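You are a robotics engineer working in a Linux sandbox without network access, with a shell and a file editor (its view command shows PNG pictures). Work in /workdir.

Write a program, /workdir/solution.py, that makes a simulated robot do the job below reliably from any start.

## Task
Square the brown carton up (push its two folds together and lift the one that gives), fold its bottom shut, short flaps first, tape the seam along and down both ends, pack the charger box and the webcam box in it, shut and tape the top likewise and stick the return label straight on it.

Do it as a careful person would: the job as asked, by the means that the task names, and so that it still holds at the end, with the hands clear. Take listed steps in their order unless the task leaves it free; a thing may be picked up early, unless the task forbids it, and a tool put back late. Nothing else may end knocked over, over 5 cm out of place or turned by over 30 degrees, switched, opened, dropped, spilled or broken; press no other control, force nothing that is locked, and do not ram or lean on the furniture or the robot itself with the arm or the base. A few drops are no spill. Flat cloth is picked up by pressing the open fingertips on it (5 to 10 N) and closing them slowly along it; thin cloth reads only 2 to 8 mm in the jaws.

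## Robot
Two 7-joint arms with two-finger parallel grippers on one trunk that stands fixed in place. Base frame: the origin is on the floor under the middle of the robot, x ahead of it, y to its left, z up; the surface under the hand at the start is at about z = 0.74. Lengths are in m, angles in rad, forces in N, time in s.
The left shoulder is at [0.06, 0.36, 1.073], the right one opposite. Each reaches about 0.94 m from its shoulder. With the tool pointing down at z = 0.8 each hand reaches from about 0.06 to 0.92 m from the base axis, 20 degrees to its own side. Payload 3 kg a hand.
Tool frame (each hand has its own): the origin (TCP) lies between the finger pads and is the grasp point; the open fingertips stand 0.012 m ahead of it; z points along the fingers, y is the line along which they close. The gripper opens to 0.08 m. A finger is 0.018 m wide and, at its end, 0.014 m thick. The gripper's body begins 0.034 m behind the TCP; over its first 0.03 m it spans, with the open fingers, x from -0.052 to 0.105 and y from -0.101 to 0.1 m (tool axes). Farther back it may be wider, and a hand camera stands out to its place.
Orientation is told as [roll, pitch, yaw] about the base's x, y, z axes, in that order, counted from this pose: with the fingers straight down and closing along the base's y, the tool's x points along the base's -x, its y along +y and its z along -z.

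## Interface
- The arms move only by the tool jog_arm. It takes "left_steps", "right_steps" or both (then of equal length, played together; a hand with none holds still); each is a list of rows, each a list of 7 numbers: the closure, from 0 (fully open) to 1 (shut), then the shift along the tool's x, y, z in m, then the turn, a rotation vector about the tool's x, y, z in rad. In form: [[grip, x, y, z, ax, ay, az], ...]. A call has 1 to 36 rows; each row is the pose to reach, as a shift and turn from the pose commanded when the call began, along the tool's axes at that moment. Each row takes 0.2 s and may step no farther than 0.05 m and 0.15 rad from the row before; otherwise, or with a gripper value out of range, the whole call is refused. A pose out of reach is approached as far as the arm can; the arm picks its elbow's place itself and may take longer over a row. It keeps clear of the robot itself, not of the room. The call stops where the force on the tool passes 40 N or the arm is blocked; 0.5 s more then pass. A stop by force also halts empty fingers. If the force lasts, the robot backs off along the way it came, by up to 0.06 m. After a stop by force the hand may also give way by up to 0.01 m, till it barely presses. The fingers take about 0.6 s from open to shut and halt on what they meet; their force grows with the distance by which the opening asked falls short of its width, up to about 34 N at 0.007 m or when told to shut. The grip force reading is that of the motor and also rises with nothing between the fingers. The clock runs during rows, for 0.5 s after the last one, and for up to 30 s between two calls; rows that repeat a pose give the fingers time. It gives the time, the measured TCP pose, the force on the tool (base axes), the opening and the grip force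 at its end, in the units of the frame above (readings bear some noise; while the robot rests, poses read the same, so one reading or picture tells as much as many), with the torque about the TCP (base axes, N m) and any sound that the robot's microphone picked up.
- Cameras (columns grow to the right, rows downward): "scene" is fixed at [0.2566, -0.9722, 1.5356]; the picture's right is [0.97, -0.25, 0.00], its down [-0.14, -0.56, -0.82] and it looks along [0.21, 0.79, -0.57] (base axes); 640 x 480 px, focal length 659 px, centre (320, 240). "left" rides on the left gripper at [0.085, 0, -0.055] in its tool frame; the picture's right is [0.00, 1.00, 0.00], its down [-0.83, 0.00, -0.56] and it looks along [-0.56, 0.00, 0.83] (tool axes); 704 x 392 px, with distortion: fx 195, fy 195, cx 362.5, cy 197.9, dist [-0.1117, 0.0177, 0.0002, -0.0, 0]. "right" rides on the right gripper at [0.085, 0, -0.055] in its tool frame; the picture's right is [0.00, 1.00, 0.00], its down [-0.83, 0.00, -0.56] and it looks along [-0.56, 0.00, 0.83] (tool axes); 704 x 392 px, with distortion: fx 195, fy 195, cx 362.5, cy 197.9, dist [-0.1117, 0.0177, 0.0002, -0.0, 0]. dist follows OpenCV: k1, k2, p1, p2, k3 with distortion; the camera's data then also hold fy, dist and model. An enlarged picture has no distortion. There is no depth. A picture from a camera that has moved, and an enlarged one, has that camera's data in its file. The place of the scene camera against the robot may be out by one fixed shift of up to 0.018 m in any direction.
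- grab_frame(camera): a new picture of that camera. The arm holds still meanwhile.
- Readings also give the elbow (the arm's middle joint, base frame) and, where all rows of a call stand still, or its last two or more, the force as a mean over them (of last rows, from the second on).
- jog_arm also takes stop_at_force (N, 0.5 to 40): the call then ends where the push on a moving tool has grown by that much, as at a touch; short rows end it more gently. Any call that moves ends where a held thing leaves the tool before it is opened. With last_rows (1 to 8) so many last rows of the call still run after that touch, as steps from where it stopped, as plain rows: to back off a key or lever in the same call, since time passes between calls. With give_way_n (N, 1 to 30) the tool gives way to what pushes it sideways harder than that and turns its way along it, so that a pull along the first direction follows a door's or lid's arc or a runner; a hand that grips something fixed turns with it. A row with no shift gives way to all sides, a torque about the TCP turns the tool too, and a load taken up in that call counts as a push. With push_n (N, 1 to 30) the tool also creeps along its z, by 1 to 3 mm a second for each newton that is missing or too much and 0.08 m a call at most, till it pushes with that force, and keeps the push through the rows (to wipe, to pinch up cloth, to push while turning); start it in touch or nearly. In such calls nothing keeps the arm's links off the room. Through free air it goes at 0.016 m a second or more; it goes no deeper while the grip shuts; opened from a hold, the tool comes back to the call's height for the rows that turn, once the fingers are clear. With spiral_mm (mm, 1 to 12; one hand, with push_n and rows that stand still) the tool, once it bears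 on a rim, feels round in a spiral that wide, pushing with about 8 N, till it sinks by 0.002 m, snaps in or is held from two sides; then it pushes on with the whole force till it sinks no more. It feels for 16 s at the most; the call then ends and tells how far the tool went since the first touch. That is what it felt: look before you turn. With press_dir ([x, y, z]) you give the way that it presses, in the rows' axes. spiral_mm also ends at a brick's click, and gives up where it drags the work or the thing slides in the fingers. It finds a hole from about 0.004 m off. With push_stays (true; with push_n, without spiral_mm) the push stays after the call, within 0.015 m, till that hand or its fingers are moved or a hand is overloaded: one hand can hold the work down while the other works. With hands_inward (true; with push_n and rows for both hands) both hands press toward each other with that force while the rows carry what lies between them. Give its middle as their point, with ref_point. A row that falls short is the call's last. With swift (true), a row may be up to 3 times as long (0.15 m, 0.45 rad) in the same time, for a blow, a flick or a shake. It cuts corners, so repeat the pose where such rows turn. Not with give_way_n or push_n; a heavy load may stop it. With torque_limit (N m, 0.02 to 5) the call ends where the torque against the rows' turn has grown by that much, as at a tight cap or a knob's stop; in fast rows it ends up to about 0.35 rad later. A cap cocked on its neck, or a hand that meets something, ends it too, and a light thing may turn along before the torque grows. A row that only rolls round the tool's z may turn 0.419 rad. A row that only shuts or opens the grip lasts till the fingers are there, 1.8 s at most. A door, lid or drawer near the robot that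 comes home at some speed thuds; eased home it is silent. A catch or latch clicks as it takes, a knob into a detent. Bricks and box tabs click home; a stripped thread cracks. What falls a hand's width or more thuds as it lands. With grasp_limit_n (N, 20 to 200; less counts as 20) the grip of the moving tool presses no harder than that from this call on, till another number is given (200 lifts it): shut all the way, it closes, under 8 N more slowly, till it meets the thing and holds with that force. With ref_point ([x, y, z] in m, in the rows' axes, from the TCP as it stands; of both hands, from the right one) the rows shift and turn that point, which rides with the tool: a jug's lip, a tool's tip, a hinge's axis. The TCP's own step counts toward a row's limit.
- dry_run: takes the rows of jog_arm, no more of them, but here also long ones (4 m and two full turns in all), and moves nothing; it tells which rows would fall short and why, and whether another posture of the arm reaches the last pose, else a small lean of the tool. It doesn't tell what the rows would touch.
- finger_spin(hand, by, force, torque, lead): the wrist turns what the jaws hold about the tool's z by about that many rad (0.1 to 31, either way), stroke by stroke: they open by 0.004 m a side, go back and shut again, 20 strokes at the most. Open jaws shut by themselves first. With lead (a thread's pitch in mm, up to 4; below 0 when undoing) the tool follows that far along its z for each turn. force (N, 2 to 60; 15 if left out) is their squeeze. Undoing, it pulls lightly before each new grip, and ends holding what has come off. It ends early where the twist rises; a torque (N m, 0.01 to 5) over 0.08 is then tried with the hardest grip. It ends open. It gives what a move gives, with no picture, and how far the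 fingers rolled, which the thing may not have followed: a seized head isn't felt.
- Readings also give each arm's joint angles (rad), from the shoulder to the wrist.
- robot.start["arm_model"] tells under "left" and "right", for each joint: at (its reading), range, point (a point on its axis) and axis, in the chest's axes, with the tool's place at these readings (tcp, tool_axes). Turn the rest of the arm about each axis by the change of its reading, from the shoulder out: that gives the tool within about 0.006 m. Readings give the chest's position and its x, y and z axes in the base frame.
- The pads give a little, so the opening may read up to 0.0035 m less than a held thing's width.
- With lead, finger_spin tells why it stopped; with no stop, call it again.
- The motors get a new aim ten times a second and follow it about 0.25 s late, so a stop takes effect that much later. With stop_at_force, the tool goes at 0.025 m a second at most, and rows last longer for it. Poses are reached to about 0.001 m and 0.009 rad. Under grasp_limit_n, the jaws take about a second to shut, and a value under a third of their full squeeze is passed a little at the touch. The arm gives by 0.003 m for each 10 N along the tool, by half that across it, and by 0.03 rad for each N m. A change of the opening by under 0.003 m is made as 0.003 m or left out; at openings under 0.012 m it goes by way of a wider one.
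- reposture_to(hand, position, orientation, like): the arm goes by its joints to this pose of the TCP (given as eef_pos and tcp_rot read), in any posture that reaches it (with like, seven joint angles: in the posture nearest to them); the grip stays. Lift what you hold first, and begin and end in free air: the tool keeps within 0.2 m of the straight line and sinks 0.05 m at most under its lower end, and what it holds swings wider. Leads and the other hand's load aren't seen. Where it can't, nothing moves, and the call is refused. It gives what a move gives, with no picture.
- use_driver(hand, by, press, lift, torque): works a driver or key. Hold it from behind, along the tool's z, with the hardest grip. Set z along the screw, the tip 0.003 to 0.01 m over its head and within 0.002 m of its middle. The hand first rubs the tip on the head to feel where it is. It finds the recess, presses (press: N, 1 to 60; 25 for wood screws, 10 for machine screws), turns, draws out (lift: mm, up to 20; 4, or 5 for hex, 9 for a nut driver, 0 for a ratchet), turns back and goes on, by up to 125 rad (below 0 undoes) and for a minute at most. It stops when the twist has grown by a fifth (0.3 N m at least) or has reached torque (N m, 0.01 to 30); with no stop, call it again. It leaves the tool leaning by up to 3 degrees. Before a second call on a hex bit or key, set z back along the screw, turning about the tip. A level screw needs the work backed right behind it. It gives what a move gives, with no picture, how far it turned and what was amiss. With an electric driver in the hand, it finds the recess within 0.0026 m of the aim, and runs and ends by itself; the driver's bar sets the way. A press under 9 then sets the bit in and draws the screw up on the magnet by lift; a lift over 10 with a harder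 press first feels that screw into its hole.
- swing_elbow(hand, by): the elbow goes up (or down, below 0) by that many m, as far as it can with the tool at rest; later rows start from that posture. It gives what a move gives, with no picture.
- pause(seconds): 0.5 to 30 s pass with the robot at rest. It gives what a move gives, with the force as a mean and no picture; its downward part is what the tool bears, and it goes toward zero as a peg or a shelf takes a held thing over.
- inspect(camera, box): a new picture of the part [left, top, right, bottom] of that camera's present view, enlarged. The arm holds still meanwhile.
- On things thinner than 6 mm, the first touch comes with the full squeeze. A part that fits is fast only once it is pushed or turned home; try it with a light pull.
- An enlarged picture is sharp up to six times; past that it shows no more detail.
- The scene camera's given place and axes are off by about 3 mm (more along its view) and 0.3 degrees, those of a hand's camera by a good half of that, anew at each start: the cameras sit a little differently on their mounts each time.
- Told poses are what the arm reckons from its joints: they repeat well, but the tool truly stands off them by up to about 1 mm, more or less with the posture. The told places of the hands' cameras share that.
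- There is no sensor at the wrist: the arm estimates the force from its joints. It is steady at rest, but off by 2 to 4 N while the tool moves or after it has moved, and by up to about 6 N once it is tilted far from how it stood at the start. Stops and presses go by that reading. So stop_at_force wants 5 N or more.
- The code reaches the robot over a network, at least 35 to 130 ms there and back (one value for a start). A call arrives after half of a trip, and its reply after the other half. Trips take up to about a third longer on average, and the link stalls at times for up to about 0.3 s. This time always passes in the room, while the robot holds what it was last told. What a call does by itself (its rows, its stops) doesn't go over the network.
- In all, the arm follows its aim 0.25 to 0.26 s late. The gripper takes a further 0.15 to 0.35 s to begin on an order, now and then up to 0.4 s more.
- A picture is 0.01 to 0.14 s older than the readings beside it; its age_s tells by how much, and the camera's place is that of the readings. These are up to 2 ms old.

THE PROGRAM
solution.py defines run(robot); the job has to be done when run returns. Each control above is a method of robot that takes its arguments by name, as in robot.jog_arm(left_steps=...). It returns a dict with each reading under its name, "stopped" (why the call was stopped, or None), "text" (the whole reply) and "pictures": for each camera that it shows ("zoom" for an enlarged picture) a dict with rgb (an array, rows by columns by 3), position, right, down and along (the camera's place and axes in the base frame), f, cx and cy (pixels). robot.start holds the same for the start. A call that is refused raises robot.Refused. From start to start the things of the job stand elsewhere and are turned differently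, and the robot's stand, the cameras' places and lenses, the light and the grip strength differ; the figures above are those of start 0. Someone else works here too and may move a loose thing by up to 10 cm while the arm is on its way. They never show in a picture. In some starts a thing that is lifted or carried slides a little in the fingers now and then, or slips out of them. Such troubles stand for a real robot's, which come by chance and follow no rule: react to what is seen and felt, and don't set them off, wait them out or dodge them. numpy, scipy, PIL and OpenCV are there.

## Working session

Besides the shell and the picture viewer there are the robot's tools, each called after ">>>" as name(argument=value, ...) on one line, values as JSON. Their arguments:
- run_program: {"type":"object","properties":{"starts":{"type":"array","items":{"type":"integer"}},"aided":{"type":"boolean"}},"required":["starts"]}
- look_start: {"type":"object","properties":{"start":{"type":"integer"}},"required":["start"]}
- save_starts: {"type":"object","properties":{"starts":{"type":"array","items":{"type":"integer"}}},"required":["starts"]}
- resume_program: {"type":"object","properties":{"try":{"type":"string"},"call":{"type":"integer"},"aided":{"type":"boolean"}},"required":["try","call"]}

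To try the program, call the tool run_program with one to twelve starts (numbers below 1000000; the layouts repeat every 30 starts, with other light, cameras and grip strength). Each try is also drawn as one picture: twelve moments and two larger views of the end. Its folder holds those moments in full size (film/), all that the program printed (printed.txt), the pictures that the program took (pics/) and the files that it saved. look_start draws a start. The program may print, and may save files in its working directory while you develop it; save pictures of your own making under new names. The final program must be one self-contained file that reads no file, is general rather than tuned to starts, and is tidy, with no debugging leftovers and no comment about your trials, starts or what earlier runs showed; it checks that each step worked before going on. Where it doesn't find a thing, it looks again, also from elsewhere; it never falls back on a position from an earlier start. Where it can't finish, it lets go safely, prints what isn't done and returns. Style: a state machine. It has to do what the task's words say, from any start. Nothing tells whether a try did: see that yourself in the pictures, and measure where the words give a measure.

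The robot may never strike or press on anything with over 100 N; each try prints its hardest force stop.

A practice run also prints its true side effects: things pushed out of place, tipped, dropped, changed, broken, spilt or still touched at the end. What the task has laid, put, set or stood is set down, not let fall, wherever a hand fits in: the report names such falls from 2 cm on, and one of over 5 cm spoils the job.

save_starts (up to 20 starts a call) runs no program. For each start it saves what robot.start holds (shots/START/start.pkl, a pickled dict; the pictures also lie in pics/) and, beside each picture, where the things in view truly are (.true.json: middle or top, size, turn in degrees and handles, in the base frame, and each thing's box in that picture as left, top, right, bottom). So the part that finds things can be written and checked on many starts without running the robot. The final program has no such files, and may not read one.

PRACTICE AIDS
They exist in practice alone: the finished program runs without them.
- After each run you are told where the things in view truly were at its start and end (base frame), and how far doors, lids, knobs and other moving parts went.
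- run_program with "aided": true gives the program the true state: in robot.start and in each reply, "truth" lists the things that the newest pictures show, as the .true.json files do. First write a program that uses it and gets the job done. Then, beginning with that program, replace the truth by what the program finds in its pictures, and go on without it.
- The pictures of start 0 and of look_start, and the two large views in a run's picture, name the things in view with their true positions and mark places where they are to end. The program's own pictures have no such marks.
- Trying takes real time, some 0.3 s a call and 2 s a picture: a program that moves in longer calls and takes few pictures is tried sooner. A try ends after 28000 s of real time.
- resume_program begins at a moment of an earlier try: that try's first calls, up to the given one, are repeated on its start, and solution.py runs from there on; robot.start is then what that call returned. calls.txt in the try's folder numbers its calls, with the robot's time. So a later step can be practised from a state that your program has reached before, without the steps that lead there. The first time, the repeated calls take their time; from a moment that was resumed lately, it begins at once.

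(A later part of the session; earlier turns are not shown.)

>>> run_program(starts=[930008,930010,930011,930012,930014,930015,930016,930017,930019,930021,930022,930026])

```text
start 930008: the program ran to its end; ended at 1215 s after 697 calls; force stops 0; side effects: none; picture: runs/101_start930008/film.png
truly, at the start (base frame, m): brown carton middle [0.538, -0.112, 0.742], turned -91.0 degrees; charger box middle [0.374, 0.1, 0.758], turned 99.0 degrees; brown carton inside top [0.494, -0.111, 0.818], turned -91.0 degrees; webcam box middle [0.565, 0.116, 0.76], turned -100.0 degrees; return label middle [0.706, 0.113, 0.815], turned -91.0 degrees; brown carton back wall middle [0.536, -0.262, 0.751], turned to 178.0 degrees (shut 90.0, open 0.0); brown carton back bottom flap middle [0.447, -0.26, 0.751], turned to 0.0 degrees (shut 90.0, open 0.0); brown carton front bottom flap middle [0.45, -0.111, 0.742], turned to 0.0 degrees (shut 90.0, open 0.0); brown carton left wall middle [0.539, -0.077, 0.748], turned to 2.0 degrees (shut 90.0, open 0.0); brown carton right wall middle [0.535, -0.297, 0.744], turned to 2.0 degrees (shut 90.0, open 0.0); brown carton left bottom flap middle [0.454, -0.076, 0.748], turned to 0.0 degrees (shut 90.0, open 0.0); brown carton right bottom flap middle [0.45, -0.296, 0.744], turned to -0.0 degrees (shut 90.0, open 0.0); brown carton back top flap middle [0.625, -0.264, 0.751], turned to 0.0 degrees (shut 90.0, open 0.0); brown carton front top flap middle [0.627, -0.114, 0.742], turned to 0.0 degrees (shut 90.0, open 0.0); carton leaflet middle [0.759, -0.18, 0.882], turned -90.0 degrees; brown carton left top flap middle [0.624, -0.079, 0.748], turned to 0.0 degrees (shut 90.0, open 0.0)
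truly, at the end (base frame, m): brown carton middle [0.484, -0.21, 0.792], turned -107.0 degrees; return label middle [0.437, -0.204, 0.846], turned 162.0 degrees; brown carton right top flap middle [0.387, -0.26, 0.837], turned to 92.9 degrees (shut 90.0, open 0.0); brown carton right wall middle [0.377, -0.297, 0.792], turned to 87.6 degrees (shut 90.0, open 0.0); red tape gun middle [0.514, -0.475, 0.769], turned 5.0 degrees; brown carton front top flap middle [0.448, -0.199, 0.844], turned to 88.6 degrees (shut 90.0, open 0.0); brown carton back top flap middle [0.372, -0.182, 0.843], turned to 89.7 degrees (shut 90.0, open 0.0)
truly, parts that move: brown carton back wall turns from 90 (shut) to 0 (open) degrees: 178 at the start, 45.9 to 178 on the way, 92.4 at the end; brown carton back bottom flap turns from 90 (shut) to 0 (open) degrees: 0 at the start, -1.5 to 90.4 on the way, 90 at the end; brown carton front bottom flap turns from 90 (shut) to 0 (open) degrees: 0 at the start, -1.3 to 90.3 on the way, 90 at the end; brown carton left wall turns from 90 (shut) to 0 (open) degrees: 2 at the start, 2 to 134.1 on the way, 87.6 at the end; brown carton right wall turns from 90 (shut) to 0 (open) degrees: 2 at the start, 2 to 134.1 on the way, 87.6 at the end; brown carton left bottom flap turns from 90 (shut) to 0 (open) degrees: 0 at the start, 0 to 146.8 on the way, 89.7 at the end; brown carton right bottom flap turns from 90 (shut) to 0 (open) degrees: -0 at the start, -0 to 156.4 on the way, 91.8 at the end; brown carton back top flap turns from 90 (shut) to 0 (open) degrees: 0 at the start, -87.8 to 90.3 on the way, 89.7 at the end
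take_box: a move was stopped: stopped in row 4 (left hand): the held thing left the tool; the commanded pose is now the measured one
check_box: the charger box is not in the carton
Done.

start 930010: the program ran to its end; ended at 1155 s after 635 calls; force stops 0; side effects: none; picture: runs/101_start930010/film.png
truly, at the start (base frame, m): brown carton middle [0.454, -0.135, 0.742], turned -72.0 degrees; charger box middle [0.441, 0.142, 0.758], turned 81.0 degrees; brown carton inside top [0.411, -0.149, 0.818], turned -72.0 degrees; webcam box middle [0.592, 0.108, 0.76], turned -170.0 degrees; return label middle [0.718, 0.126, 0.815], turned -87.0 degrees; brown carton back wall middle [0.5, -0.278, 0.751], turned to 178.0 degrees (shut 90.0, open 0.0); brown carton back top flap middle [0.585, -0.25, 0.751], turned to 0.0 degrees (shut 90.0, open 0.0); brown carton back bottom flap middle [0.416, -0.305, 0.751], turned to 0.0 degrees (shut 90.0, open 0.0); brown carton right bottom flap middle [0.43, -0.338, 0.744], turned to -0.0 degrees (shut 90.0, open 0.0); red tape gun middle [0.587, -0.484, 0.769], turned 4.0 degrees; label feeder middle [0.744, 0.127, 0.777], turned -87.0 degrees; carton leaflet middle [0.788, -0.181, 0.882], turned -91.0 degrees; brown carton left top flap middle [0.524, -0.076, 0.748], turned to 0.0 degrees (shut 90.0, open 0.0); brown carton front top flap middle [0.538, -0.108, 0.742], turned to 0.0 degrees (shut 90.0, open 0.0); brown carton left wall middle [0.443, -0.102, 0.748], turned to 2.0 degrees (shut 90.0, open 0.0); brown carton front bottom flap middle [0.369, -0.163, 0.742], turned to 0.0 degrees (shut 90.0, open 0.0)
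truly, at the end (base frame, m): brown carton middle [0.521, -0.283, 0.792], turned -110.0 degrees; return label middle [0.476, -0.272, 0.846], turned 160.0 degrees; brown carton right top flap middle [0.421, -0.33, 0.837], turned to 93.7 degrees (shut 90.0, open 0.0); brown carton front top flap middle [0.485, -0.271, 0.844], turned to 88.8 degrees (shut 90.0, open 0.0); brown carton right wall middle [0.41, -0.366, 0.792], turned to 87.5 degrees (shut 90.0, open 0.0); brown carton back top flap middle [0.41, -0.251, 0.844], turned to 89.3 degrees (shut 90.0, open 0.0); brown carton left top flap middle [0.474, -0.192, 0.839], turned to 89.7 degrees (shut 90.0, open 0.0); brown carton back wall middle [0.374, -0.238, 0.792], turned to 92.5 degrees (shut 90.0, open 0.0)
truly, parts that move: brown carton back wall turns from 90 (shut) to 0 (open) degrees: 178 at the start, 45.2 to 178 on the way, 92.5 at the end; brown carton back top flap turns from 90 (shut) to 0 (open) degrees: 0 at the start, -87.1 to 89.7 on the way, 89.3 at the end; brown carton back bottom flap turns from 90 (shut) to 0 (open) degrees: 0 at the start, -2 to 90.5 on the way, 90 at the end; brown carton right bottom flap turns from 90 (shut) to 0 (open) degrees: -0 at the start, -0.1 to 158.3 on the way, 93 at the end; brown carton left top flap turns from 90 (shut) to 0 (open) degrees: 0 at the start, -0.3 to 147 on the way, 89.7 at the end; brown carton front top flap turns from 90 (shut) to 0 (open) degrees: 0 at the start, -87.2 to 90.3 on the way, 88.8 at the end; brown carton left wall turns from 90 (shut) to 0 (open) degrees: 2 at the start, 2 to 134.8 on the way, 87.5 at the end; brown carton front bottom flap turns from 90 (shut) to 0 (open) degrees: 0 at the start, -1.4 to 90.3 on the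 way, 90 at the end
Done.

start 930011: the program ran to its end; ended at 1213 s after 670 calls; force stops 0; side effects: none; picture: runs/101_start930011/film.png
truly, at the start (base frame, m): brown carton middle [0.472, -0.116, 0.742], turned -95.0 degrees; charger box middle [0.351, 0.086, 0.758], turned 42.0 degrees; brown carton inside top [0.428, -0.112, 0.818], turned -95.0 degrees; webcam box middle [0.512, 0.091, 0.76], turned -94.0 degrees; return label middle [0.613, 0.107, 0.815], turned -89.0 degrees; carton leaflet middle [0.705, -0.186, 0.882], turned -89.0 degrees; label feeder middle [0.639, 0.107, 0.777], turned -89.0 degrees; brown carton back top flap middle [0.547, -0.274, 0.751], turned to 0.0 degrees (shut 90.0, open 0.0); brown carton right top flap middle [0.54, -0.308, 0.744], turned to -0.0 degrees (shut 90.0, open 0.0); brown carton back wall middle [0.459, -0.266, 0.751], turned to 178.0 degrees (shut 90.0, open 0.0); brown carton right wall middle [0.455, -0.301, 0.744], turned to 2.0 degrees (shut 90.0, open 0.0); red tape gun middle [0.44, -0.466, 0.769], turned 3.0 degrees; brown carton back bottom flap middle [0.37, -0.257, 0.751], turned to 0.0 degrees (shut 90.0, open 0.0); brown carton right bottom flap middle [0.371, -0.293, 0.744], turned to -0.0 degrees (shut 90.0, open 0.0); brown carton front top flap middle [0.561, -0.124, 0.742], turned to 0.0 degrees (shut 90.0, open 0.0); brown carton left top flap middle [0.56, -0.089, 0.748], turned to 0.0 degrees (shut 90.0, open 0.0)
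truly, at the end (base frame, m): brown carton middle [0.452, -0.201, 0.792], turned -100.0 degrees; return label middle [0.403, -0.202, 0.845], turned 170.0 degrees; brown carton right top flap middle [0.362, -0.264, 0.838], turned to 91.7 degrees (shut 90.0, open 0.0); red tape gun middle [0.441, -0.466, 0.769], turned 5.0 degrees; brown carton right wall middle [0.357, -0.302, 0.792], turned to 87.6 degrees (shut 90.0, open 0.0); brown carton front top flap middle [0.415, -0.195, 0.843], turned to 90.3 degrees (shut 90.0, open 0.0); brown carton back top flap middle [0.338, -0.188, 0.843], turned to 90.2 degrees (shut 90.0, open 0.0)
truly, parts that move: brown carton back top flap turns from 90 (shut) to 0 (open) degrees: 0 at the start, -88.3 to 90.3 on the way, 90.2 at the end; brown carton right top flap turns from 90 (shut) to 0 (open) degrees: -0 at the start, -0.1 to 151.3 on the way, 91.7 at the end; brown carton back wall turns from 90 (shut) to 0 (open) degrees: 178 at the start, 45.9 to 178 on the way, 92.4 at the end; brown carton right wall turns from 90 (shut) to 0 (open) degrees: 2 at the start, 2 to 134.1 on the way, 87.6 at the end; brown carton back bottom flap turns from 90 (shut) to 0 (open) degrees: 0 at the start, -1.8 to 90.5 on the way, 90 at the end; brown carton right bottom flap turns from 90 (shut) to 0 (open) degrees: -0 at the start, -0.1 to 158 on the way, 92.8 at the end; brown carton front top flap turns from 90 (shut) to 0 (open) degrees: 0 at the start, -87.7 to 90.3 on the way, 90.3 at the end; brown carton left top flap turns from 90 (shut) to 0 (open) degrees: 0 at the start, 0 to 147.6 on the way, 90 at the end
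Done.

start 930012: the program ran to its end; ended at 1216 s after 674 calls; force stops 0; side effects: none; picture: runs/101_start930012/film.png
truly, at the start (base frame, m): brown carton middle [0.508, -0.163, 0.742], turned -97.0 degrees; charger box middle [0.385, 0.124, 0.758], turned -172.0 degrees; brown carton inside top [0.464, -0.158, 0.818], turned -97.0 degrees; webcam box middle [0.436, 0.017, 0.76], turned 145.0 degrees; return label middle [0.56, 0.076, 0.815], turned -78.0 degrees; label feeder middle [0.586, 0.081, 0.777], turned -78.0 degrees; red tape gun middle [0.481, -0.5, 0.769], turned 0.0 degrees; brown carton back top flap middle [0.577, -0.323, 0.751], turned to 0.0 degrees (shut 90.0, open 0.0); carton leaflet middle [0.759, -0.285, 0.882], turned -90.0 degrees; brown carton back wall middle [0.489, -0.312, 0.751], turned to 178.0 degrees (shut 90.0, open 0.0); brown carton right wall middle [0.485, -0.347, 0.744], turned to 2.0 degrees (shut 90.0, open 0.0); brown carton right bottom flap middle [0.4, -0.336, 0.744], turned to -0.0 degrees (shut 90.0, open 0.0); brown carton back bottom flap middle [0.401, -0.301, 0.751], turned to 0.0 degrees (shut 90.0, open 0.0); brown carton front top flap middle [0.596, -0.175, 0.742], turned to 0.0 degrees (shut 90.0, open 0.0); brown carton left top flap middle [0.597, -0.139, 0.748], turned to 0.0 degrees (shut 90.0, open 0.0); brown carton left wall middle [0.513, -0.128, 0.748], turned to 2.0 degrees (shut 90.0, open 0.0)
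truly, at the end (base frame, m): brown carton middle [0.472, -0.259, 0.792], turned -108.0 degrees; return label middle [0.426, -0.245, 0.845], turned 162.0 degrees; brown carton right top flap middle [0.373, -0.308, 0.837], turned to 93.1 degrees (shut 90.0, open 0.0); brown carton front top flap middle [0.435, -0.247, 0.843], turned to 90.3 degrees (shut 90.0, open 0.0); brown carton right wall middle [0.362, -0.344, 0.792], turned to 87.5 degrees (shut 90.0, open 0.0); brown carton back top flap middle [0.36, -0.229, 0.843], turned to 90.2 degrees (shut 90.0, open 0.0); red tape gun middle [0.48, -0.5, 0.769], turned 2.0 degrees; brown carton left top flap middle [0.422, -0.169, 0.839], turned to 90.0 degrees (shut 90.0, open 0.0)
truly, parts that move: brown carton back top flap turns from 90 (shut) to 0 (open) degrees: 0 at the start, -87.9 to 90.3 on the way, 90.2 at the end; brown carton back wall turns from 90 (shut) to 0 (open) degrees: 178 at the start, 45 to 178 on the way, 92.5 at the end; brown carton right wall turns from 90 (shut) to 0 (open) degrees: 2 at the start, 2 to 135 on the way, 87.5 at the end; brown carton right bottom flap turns from 90 (shut) to 0 (open) degrees: -0 at the start, -0.4 to 159.4 on the way, 93.6 at the end; brown carton back bottom flap turns from 90 (shut) to 0 (open) degrees: 0 at the start, -2.2 to 90.5 on the way, 90 at the end; brown carton front top flap turns from 90 (shut) to 0 (open) degrees: 0 at the start, -87.8 to 90.3 on the way, 90.3 at the end; brown carton left top flap turns from 90 (shut) to 0 (open) degrees: 0 at the start, -0.2 to 145.6 on the way, 90 at the end; brown carton left wall turns from 90 (shut) to 0 (open) degrees: 2 at the start, 2 to 135 on the way, 87.5 at the end
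Done.

start 930014: the program ran to its end; ended at 1137 s after 627 calls; force stops 0; side effects: none; picture: runs/101_start930014/film.png
truly, at the start (base frame, m): brown carton middle [0.454, -0.07, 0.742], turned -73.0 degrees; charger box middle [0.374, 0.113, 0.758], turned -171.0 degrees; brown carton inside top [0.412, -0.083, 0.818], turned -73.0 degrees; webcam box middle [0.563, 0.158, 0.76], turned 96.0 degrees; return label middle [0.689, 0.165, 0.815], turned -84.0 degrees; label feeder middle [0.715, 0.167, 0.777], turned -84.0 degrees; brown carton back top flap middle [0.584, -0.187, 0.751], turned to 0.0 degrees (shut 90.0, open 0.0); brown carton back wall middle [0.499, -0.213, 0.751], turned to 178.0 degrees (shut 90.0, open 0.0); carton leaflet middle [0.759, -0.172, 0.882], turned -89.0 degrees; brown carton right top flap middle [0.59, -0.221, 0.744], turned to -0.0 degrees (shut 90.0, open 0.0); brown carton right wall middle [0.509, -0.247, 0.744], turned to 2.0 degrees (shut 90.0, open 0.0); brown carton front top flap middle [0.539, -0.044, 0.742], turned to 0.0 degrees (shut 90.0, open 0.0); brown carton back bottom flap middle [0.414, -0.239, 0.751], turned to 0.0 degrees (shut 90.0, open 0.0); brown carton left top flap middle [0.525, -0.011, 0.748], turned to 0.0 degrees (shut 90.0, open 0.0); brown carton right bottom flap middle [0.428, -0.272, 0.744], turned to -0.0 degrees (shut 90.0, open 0.0); brown carton left wall middle [0.444, -0.036, 0.748], turned to 2.0 degrees (shut 90.0, open 0.0)
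truly, at the end (base frame, m): brown carton middle [0.463, -0.218, 0.792], turned -99.0 degrees; return label middle [0.418, -0.217, 0.845], turned 171.0 degrees; brown carton right top flap middle [0.374, -0.281, 0.837], turned to 92.7 degrees (shut 90.0, open 0.0); brown carton right wall middle [0.369, -0.319, 0.792], turned to 87.5 degrees (shut 90.0, open 0.0); brown carton front top flap middle [0.426, -0.211, 0.843], turned to 90.3 degrees (shut 90.0, open 0.0); red tape gun middle [0.495, -0.425, 0.769], turned 0.0 degrees; brown carton back top flap middle [0.349, -0.205, 0.843], turned to 90.1 degrees (shut 90.0, open 0.0)
truly, parts that move: brown carton back top flap turns from 90 (shut) to 0 (open) degrees: 0 at the start, -87.5 to 90.3 on the way, 90.1 at the end; brown carton back wall turns from 90 (shut) to 0 (open) degrees: 178 at the start, 45 to 178 on the way, 92.5 at the end; brown carton right top flap turns from 90 (shut) to 0 (open) degrees: -0 at the start, -0.2 to 152.9 on the way, 92.7 at the end; brown carton right wall turns from 90 (shut) to 0 (open) degrees: 2 at the start, 2 to 135 on the way, 87.5 at the end; brown carton front top flap turns from 90 (shut) to 0 (open) degrees: 0 at the start, -88.1 to 90.3 on the way, 90.3 at the end; brown carton back bottom flap turns from 90 (shut) to 0 (open) degrees: 0 at the start, -1.5 to 90.5 on the way, 90 at the end; brown carton left top flap turns from 90 (shut) to 0 (open) degrees: 0 at the start, -0.6 to 145.9 on the way, 90 at the end; brown carton right bottom flap turns from 90 (shut) to 0 (open) degrees: -0 at the start, -0.1 to 158.8 on the way, 93.4 at the end
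Done.

start 930015: the program ran to its end; ended at 1187 s after 659 calls; force stops 0; side effects: none; picture: runs/101_start930015/film.png
truly, at the start (base frame, m): brown carton middle [0.443, -0.135, 0.742], turned -89.0 degrees; charger box middle [0.368, 0.136, 0.758], turned 49.0 degrees; brown carton inside top [0.398, -0.136, 0.818], turned -89.0 degrees; webcam box middle [0.488, 0.077, 0.76], turned 91.0 degrees; return label middle [0.562, 0.139, 0.815], turned -90.0 degrees; label feeder middle [0.588, 0.139, 0.777], turned -90.0 degrees; carton leaflet middle [0.705, -0.155, 0.882], turned -92.0 degrees; brown carton back top flap middle [0.534, -0.284, 0.751], turned to 0.0 degrees (shut 90.0, open 0.0); brown carton right top flap middle [0.531, -0.319, 0.744], turned to -0.0 degrees (shut 90.0, open 0.0); brown carton back wall middle [0.445, -0.285, 0.751], turned to 178.0 degrees (shut 90.0, open 0.0); brown carton right wall middle [0.446, -0.32, 0.744], turned to 2.0 degrees (shut 90.0, open 0.0); red tape gun middle [0.452, -0.468, 0.769], turned -6.0 degrees; brown carton front top flap middle [0.532, -0.134, 0.742], turned to 0.0 degrees (shut 90.0, open 0.0); brown carton left top flap middle [0.527, -0.099, 0.748], turned to 0.0 degrees (shut 90.0, open 0.0); brown carton back bottom flap middle [0.356, -0.286, 0.751], turned to 0.0 degrees (shut 90.0, open 0.0); brown carton right bottom flap middle [0.361, -0.321, 0.744], turned to -0.0 degrees (shut 90.0, open 0.0)
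truly, at the end (base frame, m): brown carton middle [0.469, -0.247, 0.792], turned -109.0 degrees; return label middle [0.422, -0.236, 0.846], turned 161.0 degrees; brown carton right top flap middle [0.371, -0.295, 0.837], turned to 92.5 degrees (shut 90.0, open 0.0); brown carton front top flap middle [0.433, -0.234, 0.844], turned to 89.1 degrees (shut 90.0, open 0.0); brown carton right wall middle [0.36, -0.331, 0.792], turned to 87.5 degrees (shut 90.0, open 0.0); red tape gun middle [0.45, -0.467, 0.769], turned -4.0 degrees; brown carton back top flap middle [0.358, -0.216, 0.843], turned to 89.7 degrees (shut 90.0, open 0.0)
truly, parts that move: brown carton back top flap turns from 90 (shut) to 0 (open) degrees: 0 at the start, -87.5 to 90.3 on the way, 89.7 at the end; brown carton right top flap turns from 90 (shut) to 0 (open) degrees: -0 at the start, -0.1 to 152.5 on the way, 92.5 at the end; brown carton back wall turns from 90 (shut) to 0 (open) degrees: 178 at the start, 46.4 to 178 on the way, 92.5 at the end; brown carton right wall turns from 90 (shut) to 0 (open) degrees: 2 at the start, 2 to 133.6 on the way, 87.5 at the end; brown carton front top flap turns from 90 (shut) to 0 (open) degrees: 0 at the start, -87.4 to 90.3 on the way, 89.1 at the end; brown carton left top flap turns from 90 (shut) to 0 (open) degrees: 0 at the start, -0.4 to 145.3 on the way, 89.7 at the end; brown carton back bottom flap turns from 90 (shut) to 0 (open) degrees: 0 at the start, -1.7 to 90.4 on the way, 90 at the end; brown carton right bottom flap turns from 90 (shut) to 0 (open) degrees: -0 at the start, -0 to 156.5 on the way, 91.9 at the end
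Done.

start 930016: the program ran to its end; ended at 1167 s after 635 calls; force stops 0; side effects: none; picture: runs/101_start930016/film.png
truly, at the start (base frame, m): brown carton middle [0.47, -0.055, 0.742], turned -90.0 degrees; charger box middle [0.385, 0.165, 0.758], turned -86.0 degrees; brown carton inside top [0.425, -0.055, 0.818], turned -90.0 degrees; webcam box middle [0.491, 0.202, 0.76], turned 108.0 degrees; return label middle [0.65, 0.185, 0.815], turned -90.0 degrees; carton leaflet middle [0.759, -0.13, 0.882], turned -90.0 degrees; brown carton back top flap middle [0.559, -0.205, 0.751], turned to 0.0 degrees (shut 90.0, open 0.0); brown carton back wall middle [0.47, -0.205, 0.751], turned to 178.0 degrees (shut 90.0, open 0.0); brown carton front top flap middle [0.559, -0.055, 0.742], turned to 0.0 degrees (shut 90.0, open 0.0); red tape gun middle [0.504, -0.426, 0.769], turned 2.0 degrees; brown carton left top flap middle [0.555, -0.02, 0.748], turned to 0.0 degrees (shut 90.0, open 0.0); label feeder middle [0.676, 0.185, 0.777], turned -90.0 degrees; brown carton back bottom flap middle [0.381, -0.205, 0.751], turned to 0.0 degrees (shut 90.0, open 0.0); brown carton left wall middle [0.47, -0.02, 0.748], turned to 2.0 degrees (shut 90.0, open 0.0); brown carton front bottom flap middle [0.381, -0.055, 0.742], turned to 0.0 degrees (shut 90.0, open 0.0); brown carton left bottom flap middle [0.385, -0.02, 0.748], turned to 0.0 degrees (shut 90.0, open 0.0)
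truly, at the end (base frame, m): brown carton middle [0.494, -0.219, 0.792], turned -101.0 degrees; return label middle [0.446, -0.216, 0.845], turned 170.0 degrees; brown carton right top flap middle [0.402, -0.28, 0.838], turned to 91.5 degrees (shut 90.0, open 0.0); brown carton right wall middle [0.397, -0.318, 0.792], turned to 87.5 degrees (shut 90.0, open 0.0); brown carton front top flap middle [0.456, -0.212, 0.843], turned to 90.3 degrees (shut 90.0, open 0.0); brown carton back top flap middle [0.379, -0.204, 0.843], turned to 90.1 degrees (shut 90.0, open 0.0); red tape gun middle [0.502, -0.426, 0.769], turned 4.0 degrees
truly, parts that move: brown carton back top flap turns from 90 (shut) to 0 (open) degrees: 0 at the start, -87.2 to 90.3 on the way, 90.1 at the end; brown carton back wall turns from 90 (shut) to 0 (open) degrees: 178 at the start, 46.3 to 178 on the way, 92.5 at the end; brown carton front top flap turns from 90 (shut) to 0 (open) degrees: 0 at the start, -86.5 to 90.3 on the way, 90.3 at the end; brown carton left top flap turns from 90 (shut) to 0 (open) degrees: 0 at the start, -0.1 to 145.8 on the way, 90 at the end; brown carton back bottom flap turns from 90 (shut) to 0 (open) degrees: 0 at the start, -1.9 to 90.5 on the way, 90 at the end; brown carton left wall turns from 90 (shut) to 0 (open) degrees: 2 at the start, 2 to 133.7 on the way, 87.5 at the end; brown carton front bottom flap turns from 90 (shut) to 0 (open) degrees: 0 at the start, -1.4 to 90.3 on the way, 90 at the end; brown carton left bottom flap turns from 90 (shut) to 0 (open) degrees: 0 at the start, -0.2 to 146.9 on the way, 89.7 at the end
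Done.

start 930017: the program ran to its end; ended at 1220 s after 679 calls; force stops 1, the hardest at 40 N; side effects: none; picture: runs/101_start930017/film.png
truly, at the start (base frame, m): brown carton middle [0.385, -0.066, 0.742], turned -89.0 degrees; charger box middle [0.392, 0.166, 0.758], turned -79.0 degrees; brown carton inside top [0.341, -0.067, 0.818], turned -89.0 degrees; webcam box middle [0.482, 0.139, 0.76], turned 79.0 degrees; return label middle [0.624, 0.162, 0.815], turned -78.0 degrees; carton leaflet middle [0.71, -0.134, 0.882], turned -91.0 degrees; brown carton back top flap middle [0.477, -0.214, 0.751], turned to 0.0 degrees (shut 90.0, open 0.0); brown carton front top flap middle [0.474, -0.064, 0.742], turned to 0.0 degrees (shut 90.0, open 0.0); brown carton left top flap middle [0.47, -0.029, 0.748], turned to 0.0 degrees (shut 90.0, open 0.0); brown carton back wall middle [0.388, -0.216, 0.751], turned to 178.0 degrees (shut 90.0, open 0.0); brown carton left wall middle [0.385, -0.031, 0.748], turned to 2.0 degrees (shut 90.0, open 0.0); label feeder middle [0.649, 0.168, 0.777], turned -78.0 degrees; brown carton back bottom flap middle [0.3, -0.217, 0.751], turned to 0.0 degrees (shut 90.0, open 0.0); brown carton front bottom flap middle [0.297, -0.067, 0.742], turned to 0.0 degrees (shut 90.0, open 0.0); brown carton left bottom flap middle [0.3, -0.032, 0.748], turned to 0.0 degrees (shut 90.0, open 0.0); red tape gun middle [0.43, -0.41, 0.769], turned 4.0 degrees
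truly, at the end (base frame, m): brown carton middle [0.468, -0.148, 0.792], turned -99.0 degrees; return label middle [0.421, -0.147, 0.845], turned 171.0 degrees; red tape gun middle [0.431, -0.408, 0.769], turned 6.0 degrees; brown carton right top flap middle [0.379, -0.212, 0.837], turned to 92.8 degrees (shut 90.0, open 0.0); brown carton right wall middle [0.374, -0.25, 0.792], turned to 87.6 degrees (shut 90.0, open 0.0)
truly, parts that move: brown carton back top flap turns from 90 (shut) to 0 (open) degrees: 0 at the start, -87.4 to 90.3 on the way, 90.1 at the end; brown carton front top flap turns from 90 (shut) to 0 (open) degrees: 0 at the start, -88.1 to 90.3 on the way, 90.3 at the end; brown carton left top flap turns from 90 (shut) to 0 (open) degrees: 0 at the start, -0.8 to 146.7 on the way, 90 at the end; brown carton back wall turns from 90 (shut) to 0 (open) degrees: 178 at the start, 45.9 to 178 on the way, 92.4 at the end; brown carton left wall turns from 90 (shut) to 0 (open) degrees: 2 at the start, 2 to 134.1 on the way, 87.6 at the end; brown carton back bottom flap turns from 90 (shut) to 0 (open) degrees: 0 at the start, -1.5 to 90.5 on the way, 90 at the end; brown carton front bottom flap turns from 90 (shut) to 0 (open) degrees: 0 at the start, 0 to 90.4 on the way, 90 at the end; brown carton left bottom flap turns from 90 (shut) to 0 (open) degrees: 0 at the start, -0.4 to 144.8 on the way, 89.7 at the end
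square: a move was stopped: stopped in row 19 (left hand): the force on the tool passed its limit at 40 N (the readings are from after the stop); the commanded pose is now the measured one
take_box: a move was stopped: stopped in row 7 (left hand): the held thing left the tool; the commanded pose is now the measured one
check_box: the webcam box is not in the carton
Done.

start 930019: the program ran to its end; ended at 1273 s after 711 calls; force stops 0; side effects: none; picture: runs/101_start930019/film.png
truly, at the start (base frame, m): brown carton middle [0.425, 0.009, 0.742], turned -100.0 degrees; charger box middle [0.313, 0.21, 0.758], turned -83.0 degrees; brown carton inside top [0.381, 0.016, 0.818], turned -100.0 degrees; webcam box middle [0.439, 0.198, 0.76], turned 129.0 degrees; return label middle [0.591, 0.209, 0.815], turned -83.0 degrees; carton leaflet middle [0.697, -0.084, 0.882], turned -89.0 degrees; brown carton front top flap middle [0.512, -0.007, 0.742], turned to 0.0 degrees (shut 90.0, open 0.0); brown carton left top flap middle [0.515, 0.028, 0.748], turned to 0.0 degrees (shut 90.0, open 0.0); brown carton back top flap middle [0.486, -0.155, 0.751], turned to 0.0 degrees (shut 90.0, open 0.0); brown carton left wall middle [0.431, 0.043, 0.748], turned to 2.0 degrees (shut 90.0, open 0.0); brown carton back wall middle [0.399, -0.139, 0.751], turned to 178.0 degrees (shut 90.0, open 0.0); brown carton front bottom flap middle [0.337, 0.024, 0.742], turned to 0.0 degrees (shut 90.0, open 0.0); brown carton left bottom flap middle [0.347, 0.058, 0.748], turned to 0.0 degrees (shut 90.0, open 0.0); brown carton back bottom flap middle [0.311, -0.124, 0.751], turned to 0.0 degrees (shut 90.0, open 0.0); label feeder middle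 [0.617, 0.212, 0.777], turned -83.0 degrees; red tape gun middle [0.44, -0.373, 0.769], turned 5.0 degrees
truly, at the end (base frame, m): brown carton middle [0.445, -0.067, 0.792], turned -100.0 degrees; return label middle [0.398, -0.063, 0.846], turned 168.0 degrees; red tape gun middle [0.438, -0.371, 0.769], turned 8.0 degrees
truly, parts that move: brown carton front top flap turns from 90 (shut) to 0 (open) degrees: 0 at the start, -86.5 to 90.3 on the way, 88.5 at the end; brown carton left top flap turns from 90 (shut) to 0 (open) degrees: 0 at the start, -0.1 to 147.2 on the way, 89.7 at the end; brown carton back top flap turns from 90 (shut) to 0 (open) degrees: 0 at the start, -92.8 to 90.4 on the way, 89.7 at the end; brown carton left wall turns from 90 (shut) to 0 (open) degrees: 2 at the start, 2 to 133.6 on the way, 87.5 at the end; brown carton back wall turns from 90 (shut) to 0 (open) degrees: 178 at the start, 46.4 to 178 on the way, 92.5 at the end; brown carton front bottom flap turns from 90 (shut) to 0 (open) degrees: 0 at the start, -1.4 to 90.4 on the way, 90 at the end; brown carton left bottom flap turns from 90 (shut) to 0 (open) degrees: 0 at the start, -0.2 to 145.6 on the way, 89.7 at the end; brown carton back bottom flap turns from 90 (shut) to 0 (open) degrees: 0 at the start, -2.9 to 90.5 on the way, 90 at the end
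take_box: the arms have no room (left reach)
check_box: the charger box is not in the carton
Done.

start 930021: the program ran to its end; ended at 1168 s after 653 calls; force stops 0; side effects: none; picture: runs/101_start930021/film.png
truly, at the start (base frame, m): charger box middle [0.474, 0.13, 0.758], turned 64.0 degrees; brown carton inside top [0.483, -0.107, 0.818], turned -108.0 degrees; webcam box middle [0.606, 0.099, 0.76], turned 172.0 degrees; return label middle [0.747, 0.12, 0.815], turned -82.0 degrees; carton leaflet middle [0.811, -0.186, 0.882], turned -91.0 degrees; brown carton back top flap middle [0.565, -0.291, 0.751], turned to 0.0 degrees (shut 90.0, open 0.0); brown carton back wall middle [0.48, -0.264, 0.751], turned to 178.0 degrees (shut 90.0, open 0.0); red tape gun middle [0.539, -0.466, 0.769], turned -2.0 degrees; brown carton front top flap middle [0.611, -0.148, 0.742], turned to 0.0 degrees (shut 90.0, open 0.0); brown carton left top flap middle [0.618, -0.113, 0.748], turned to 0.0 degrees (shut 90.0, open 0.0); label feeder middle [0.772, 0.124, 0.777], turned -82.0 degrees; brown carton left bottom flap middle [0.456, -0.062, 0.748], turned to 0.0 degrees (shut 90.0, open 0.0); brown carton left wall middle [0.537, -0.087, 0.748], turned to 2.0 degrees (shut 90.0, open 0.0); brown carton back bottom flap middle [0.396, -0.237, 0.751], turned to 0.0 degrees (shut 90.0, open 0.0); brown carton front bottom flap middle [0.441, -0.094, 0.742], turned to 0.0 degrees (shut 90.0, open 0.0)
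truly, at the end (base frame, m): brown carton middle [0.53, -0.276, 0.792], turned -107.0 degrees; return label middle [0.481, -0.268, 0.845], turned 162.0 degrees; brown carton right top flap middle [0.433, -0.327, 0.839], turned to 90.6 degrees (shut 90.0, open 0.0); brown carton right wall middle [0.423, -0.364, 0.792], turned to 87.6 degrees (shut 90.0, open 0.0); brown carton back top flap middle [0.418, -0.248, 0.843], turned to 90.1 degrees (shut 90.0, open 0.0); brown carton front top flap middle [0.493, -0.265, 0.843], turned to 90.3 degrees (shut 90.0, open 0.0); red tape gun middle [0.54, -0.479, 0.769], turned 0.0 degrees; brown carton left top flap middle [0.478, -0.187, 0.839], turned to 90.0 degrees (shut 90.0, open 0.0); brown carton back wall middle [0.381, -0.237, 0.792], turned to 92.4 degrees (shut 90.0, open 0.0)
truly, parts that move: brown carton back top flap turns from 90 (shut) to 0 (open) degrees: 0 at the start, -86.9 to 90.3 on the way, 90.1 at the end; brown carton back wall turns from 90 (shut) to 0 (open) degrees: 178 at the start, 45 to 178 on the way, 92.4 at the end; brown carton front top flap turns from 90 (shut) to 0 (open) degrees: 0 at the start, -87.3 to 90.3 on the way, 90.3 at the end; brown carton left top flap turns from 90 (shut) to 0 (open) degrees: 0 at the start, -0.2 to 146 on the way, 90 at the end; brown carton left bottom flap turns from 90 (shut) to 0 (open) degrees: 0 at the start, 0 to 144.1 on the way, 89.7 at the end; brown carton left wall turns from 90 (shut) to 0 (open) degrees: 2 at the start, 2 to 135 on the way, 87.6 at the end; brown carton back bottom flap turns from 90 (shut) to 0 (open) degrees: 0 at the start, -2.2 to 90.5 on the way, 90 at the end; brown carton front bottom flap turns from 90 (shut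) to 0 (open) degrees: 0 at the start, -1.4 to 90.4 on the way, 90 at the end
Done.

start 930022: the program ran to its end; ended at 1184 s after 654 calls; force stops 0; side effects: none; picture: runs/101_start930022/film.png
truly, at the start (base frame, m): brown carton middle [0.457, -0.123, 0.742], turned -84.0 degrees; charger box middle [0.402, 0.109, 0.758], turned 91.0 degrees; brown carton inside top [0.413, -0.128, 0.818], turned -84.0 degrees; webcam box middle [0.529, 0.135, 0.76], turned 156.0 degrees; return label middle [0.646, 0.116, 0.815], turned -94.0 degrees; brown carton back top flap middle [0.56, -0.264, 0.751], turned to 0.0 degrees (shut 90.0, open 0.0); brown carton back wall middle [0.472, -0.273, 0.751], turned to 178.0 degrees (shut 90.0, open 0.0); carton leaflet middle [0.759, -0.18, 0.882], turned -90.0 degrees; brown carton back bottom flap middle [0.384, -0.281, 0.751], turned to 0.0 degrees (shut 90.0, open 0.0); brown carton front top flap middle [0.546, -0.115, 0.742], turned to 0.0 degrees (shut 90.0, open 0.0); brown carton left top flap middle [0.538, -0.08, 0.748], turned to 0.0 degrees (shut 90.0, open 0.0); red tape gun middle [0.498, -0.464, 0.769], turned -6.0 degrees; brown carton left wall middle [0.454, -0.088, 0.748], turned to 2.0 degrees (shut 90.0, open 0.0); label feeder middle [0.672, 0.114, 0.777], turned -94.0 degrees; brown carton front bottom flap middle [0.369, -0.132, 0.742], turned to 0.0 degrees (shut 90.0, open 0.0); brown carton left bottom flap middle [0.369, -0.097, 0.748], turned to 0.0 degrees (shut 90.0, open 0.0)
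truly, at the end (base frame, m): brown carton middle [0.527, -0.248, 0.792], turned -107.0 degrees; return label middle [0.484, -0.237, 0.845], turned 163.0 degrees; brown carton right top flap middle [0.429, -0.299, 0.837], turned to 93.5 degrees (shut 90.0, open 0.0); brown carton right wall middle [0.419, -0.335, 0.792], turned to 87.4 degrees (shut 90.0, open 0.0); brown carton front top flap middle [0.491, -0.237, 0.843], turned to 90.3 degrees (shut 90.0, open 0.0); brown carton back top flap middle [0.415, -0.22, 0.843], turned to 90.1 degrees (shut 90.0, open 0.0); red tape gun middle [0.501, -0.463, 0.769], turned -4.0 degrees
truly, parts that move: brown carton back top flap turns from 90 (shut) to 0 (open) degrees: 0 at the start, -92.4 to 90.3 on the way, 90.1 at the end; brown carton back wall turns from 90 (shut) to 0 (open) degrees: 178 at the start, 46.4 to 178 on the way, 92.6 at the end; brown carton back bottom flap turns from 90 (shut) to 0 (open) degrees: 0 at the start, -2.7 to 90.5 on the way, 90 at the end; brown carton front top flap turns from 90 (shut) to 0 (open) degrees: 0 at the start, -86.3 to 90.3 on the way, 90.3 at the end; brown carton left top flap turns from 90 (shut) to 0 (open) degrees: 0 at the start, 0 to 147.8 on the way, 90 at the end; brown carton left wall turns from 90 (shut) to 0 (open) degrees: 2 at the start, 2 to 133.6 on the way, 87.4 at the end; brown carton front bottom flap turns from 90 (shut) to 0 (open) degrees: 0 at the start, -1.4 to 90.3 on the way, 90 at the end; brown carton left bottom flap turns from 90 (shut) to 0 (open) degrees: 0 at the start, 0 to 147.5 on the way, 89.7 at the end
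Done.

start 930026: the program ran to its end; ended at 1146 s after 631 calls; force stops 0; side effects: none; picture: runs/101_start930026/film.png
truly, at the start (base frame, m): brown carton middle [0.47, -0.155, 0.742], turned -90.0 degrees; charger box middle [0.487, 0.017, 0.758], turned -157.0 degrees; brown carton inside top [0.425, -0.155, 0.818], turned -90.0 degrees; webcam box middle [0.512, 0.112, 0.76], turned 0.0 degrees; return label middle [0.65, 0.085, 0.815], turned -90.0 degrees; brown carton right top flap middle [0.555, -0.34, 0.744], turned to -0.0 degrees (shut 90.0, open 0.0); brown carton back top flap middle [0.559, -0.305, 0.751], turned to 0.0 degrees (shut 90.0, open 0.0); carton leaflet middle [0.759, -0.23, 0.882], turned -90.0 degrees; red tape gun middle [0.504, -0.526, 0.769], turned 2.0 degrees; brown carton right wall middle [0.47, -0.34, 0.744], turned to 2.0 degrees (shut 90.0, open 0.0); brown carton back wall middle [0.47, -0.305, 0.751], turned to 178.0 degrees (shut 90.0, open 0.0); brown carton right bottom flap middle [0.385, -0.34, 0.744], turned to -0.0 degrees (shut 90.0, open 0.0); brown carton back bottom flap middle [0.381, -0.305, 0.751], turned to 0.0 degrees (shut 90.0, open 0.0); brown carton front top flap middle [0.559, -0.155, 0.742], turned to 0.0 degrees (shut 90.0, open 0.0); label feeder middle [0.676, 0.085, 0.777], turned -90.0 degrees; brown carton left top flap middle [0.555, -0.12, 0.748], turned to 0.0 degrees (shut 90.0, open 0.0)
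truly, at the end (base frame, m): brown carton middle [0.471, -0.262, 0.792], turned -109.0 degrees; return label middle [0.425, -0.253, 0.845], turned 162.0 degrees; brown carton right top flap middle [0.372, -0.31, 0.838], turned to 91.4 degrees (shut 90.0, open 0.0); brown carton front top flap middle [0.434, -0.25, 0.843], turned to 90.3 degrees (shut 90.0, open 0.0); brown carton right wall middle [0.361, -0.346, 0.792], turned to 87.5 degrees (shut 90.0, open 0.0); brown carton back top flap middle [0.359, -0.231, 0.843], turned to 90.2 degrees (shut 90.0, open 0.0); red tape gun middle [0.502, -0.524, 0.769], turned 4.0 degrees; brown carton left top flap middle [0.422, -0.171, 0.839], turned to 90.0 degrees (shut 90.0, open 0.0)
truly, parts that move: brown carton right top flap turns from 90 (shut) to 0 (open) degrees: -0 at the start, -0.1 to 150.7 on the way, 91.4 at the end; brown carton back top flap turns from 90 (shut) to 0 (open) degrees: 0 at the start, -88.1 to 90.3 on the way, 90.2 at the end; brown carton right wall turns from 90 (shut) to 0 (open) degrees: 2 at the start, 2 to 133.8 on the way, 87.5 at the end; brown carton back wall turns from 90 (shut) to 0 (open) degrees: 178 at the start, 46.2 to 178 on the way, 92.5 at the end; brown carton right bottom flap turns from 90 (shut) to 0 (open) degrees: -0 at the start, -0.1 to 157.7 on the way, 92.5 at the end; brown carton back bottom flap turns from 90 (shut) to 0 (open) degrees: 0 at the start, -2.1 to 90.5 on the way, 90 at the end; brown carton front top flap turns from 90 (shut) to 0 (open) degrees: 0 at the start, -87.8 to 90.3 on the way, 90.3 at the end; brown carton left top flap turns from 90 (shut) to 0 (open) degrees: 0 at the start, -0.3 to 146.5 on the way, 90 at the end
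Done.
```

```bash
cd /workdir; md5sum solution.py dev/final_v1.py; ls runs | tail -20; ls runs/101_start930008; ls runs/101_start930008/pics | tail -12
```

```text
ea51b8da9c934d47c7ade161fba82948  solution.py
ea51b8da9c934d47c7ade161fba82948  dev/final_v1.py
100_start900004
100_start900005
100_start900006
100_start900007
100_start900024
100_start900025
100_start900027
100_start900029
101_start930008
101_start930010
101_start930011
101_start930012
101_start930014
101_start930015
101_start930016
101_start930017
101_start930019
101_start930021
101_start930022
101_start930026
calls.txt
film
film.png
pics
printed.txt
solution.py
696_left.json
696_left.png
701_left.json
701_left.png
714_left.json
714_left.png
715_right.json
715_right.png
749_left.json
749_left.png
750_right.json
750_right.png
```

```bash
cd /workdir; for d in runs/101_*; do echo == $d; cat $d/printed.txt | head -20; ls $d/film | tr '\n' ' '; echo; done; cat dev/mont.py
```

```text
== runs/101_start930008
take_box: a move was stopped: stopped in row 4 (left hand): the held thing left the tool; the commanded pose is now the measured one
check_box: the charger box is not in the carton
Done.
00_0s.png 01_38s.png 02_95s.png 03_135s.png 04_191s.png 05_270s.png 06_412s.png 07_600s.png 08_780s.png 09_914s.png 10_1072s.png 11_1215s.png 
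== runs/101_start930010
Done.
00_0s.png 01_54s.png 02_99s.png 03_157s.png 04_218s.png 05_283s.png 06_388s.png 07_482s.png 08_680s.png 09_929s.png 10_1037s.png 11_1155s.png 
== runs/101_start930011
Done.
00_0s.png 01_42s.png 02_102s.png 03_130s.png 04_187s.png 05_275s.png 06_386s.png 07_563s.png 08_773s.png 09_907s.png 10_1060s.png 11_1213s.png 
== runs/101_start930012
Done.
00_0s.png 01_42s.png 02_78s.png 03_140s.png 04_200s.png 05_285s.png 06_438s.png 07_611s.png 08_792s.png 09_926s.png 10_1086s.png 11_1216s.png 
== runs/101_start930014
Done.
00_0s.png 01_36s.png 02_80s.png 03_128s.png 04_179s.png 05_270s.png 06_336s.png 07_482s.png 08_662s.png 09_877s.png 10_973s.png 11_1137s.png 
== runs/101_start930015
Done.
00_0s.png 01_45s.png 02_102s.png 03_130s.png 04_185s.png 05_273s.png 06_377s.png 07_549s.png 08_754s.png 09_896s.png 10_1047s.png 11_1187s.png 
== runs/101_start930016
Done.
00_0s.png 01_39s.png 02_101s.png 03_129s.png 04_184s.png 05_272s.png 06_376s.png 07_554s.png 08_762s.png 09_895s.png 10_1047s.png 11_1167s.png 
== runs/101_start930017
square: a move was stopped: stopped in row 19 (left hand): the force on the tool passed its limit at 40 N (the readings are from after the stop); the commanded pose is now the measured one
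take_box: a move was stopped: stopped in row 7 (left hand): the held thing left the tool; the commanded pose is now the measured one
check_box: the webcam box is not in the carton
Done.
00_0s.png 01_47s.png 02_84s.png 03_130s.png 04_190s.png 05_277s.png 06_388s.png 07_559s.png 08_764s.png 09_894s.png 10_1044s.png 11_1220s.png 
== runs/101_start930019
take_box: the arms have no room (left reach)
check_box: the charger box is not in the carton
Done.
00_0s.png 01_50s.png 02_86s.png 03_153s.png 04_217s.png 05_308s.png 06_424s.png 07_590s.png 08_807s.png 09_944s.png 10_1103s.png 11_1273s.png 
== runs/101_start930021
Done.
00_0s.png 01_44s.png 02_69s.png 03_132s.png 04_191s.png 05_285s.png 06_354s.png 07_489s.png 08_692s.png 09_904s.png 10_1002s.png 11_1168s.png 
== runs/101_start930022
Done.
00_0s.png 01_42s.png 02_101s.png 03_148s.png 04_205s.png 05_301s.png 06_374s.png 07_526s.png 08_727s.png 09_900s.png 10_1052s.png 11_1184s.png 
== runs/101_start930026
Done.
00_0s.png 01_42s.png 02_88s.png 03_131s.png 04_190s.png 05_278s.png 06_344s.png 07_494s.png 08_682s.png 09_889s.png 10_987s.png 11_1146s.png 
import sys,cv2,numpy as np
# usage: mont.py out cols scale files...   (suffix @r rotates by 180)
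out=sys.argv[1]; cols=int(sys.argv[2]); sc=float(sys.argv[3]); ims=[]
for f in sys.argv[4:]:
    r=f.endswith('@r'); f=f[:-2] if r else f
    im=cv2.imread(f)
    if r: im=im[::-1,::-1].copy()
    im=cv2.resize(im,None,fx=sc,fy=sc,interpolation=cv2.INTER_AREA if sc<1 else cv2.INTER_CUBIC)
    cv2.putText(im,f.split('/')[-1][:-4],(4,16),0,0.55,(0,255,255),2)
    ims.append(im)
H=max(i.shape[0] for i in ims); W=max(i.shape[1] for i in ims)
rows=(len(ims)+cols-1)//cols
M=np.zeros((rows*H,cols*W,3),np.uint8)
for k,i in enumerate(ims): M[k//cols*H:k//cols*H+i.shape[0],k%cols*W:k%cols*W+i.shape[1]]=i
cv2.imwrite(out,M)
```

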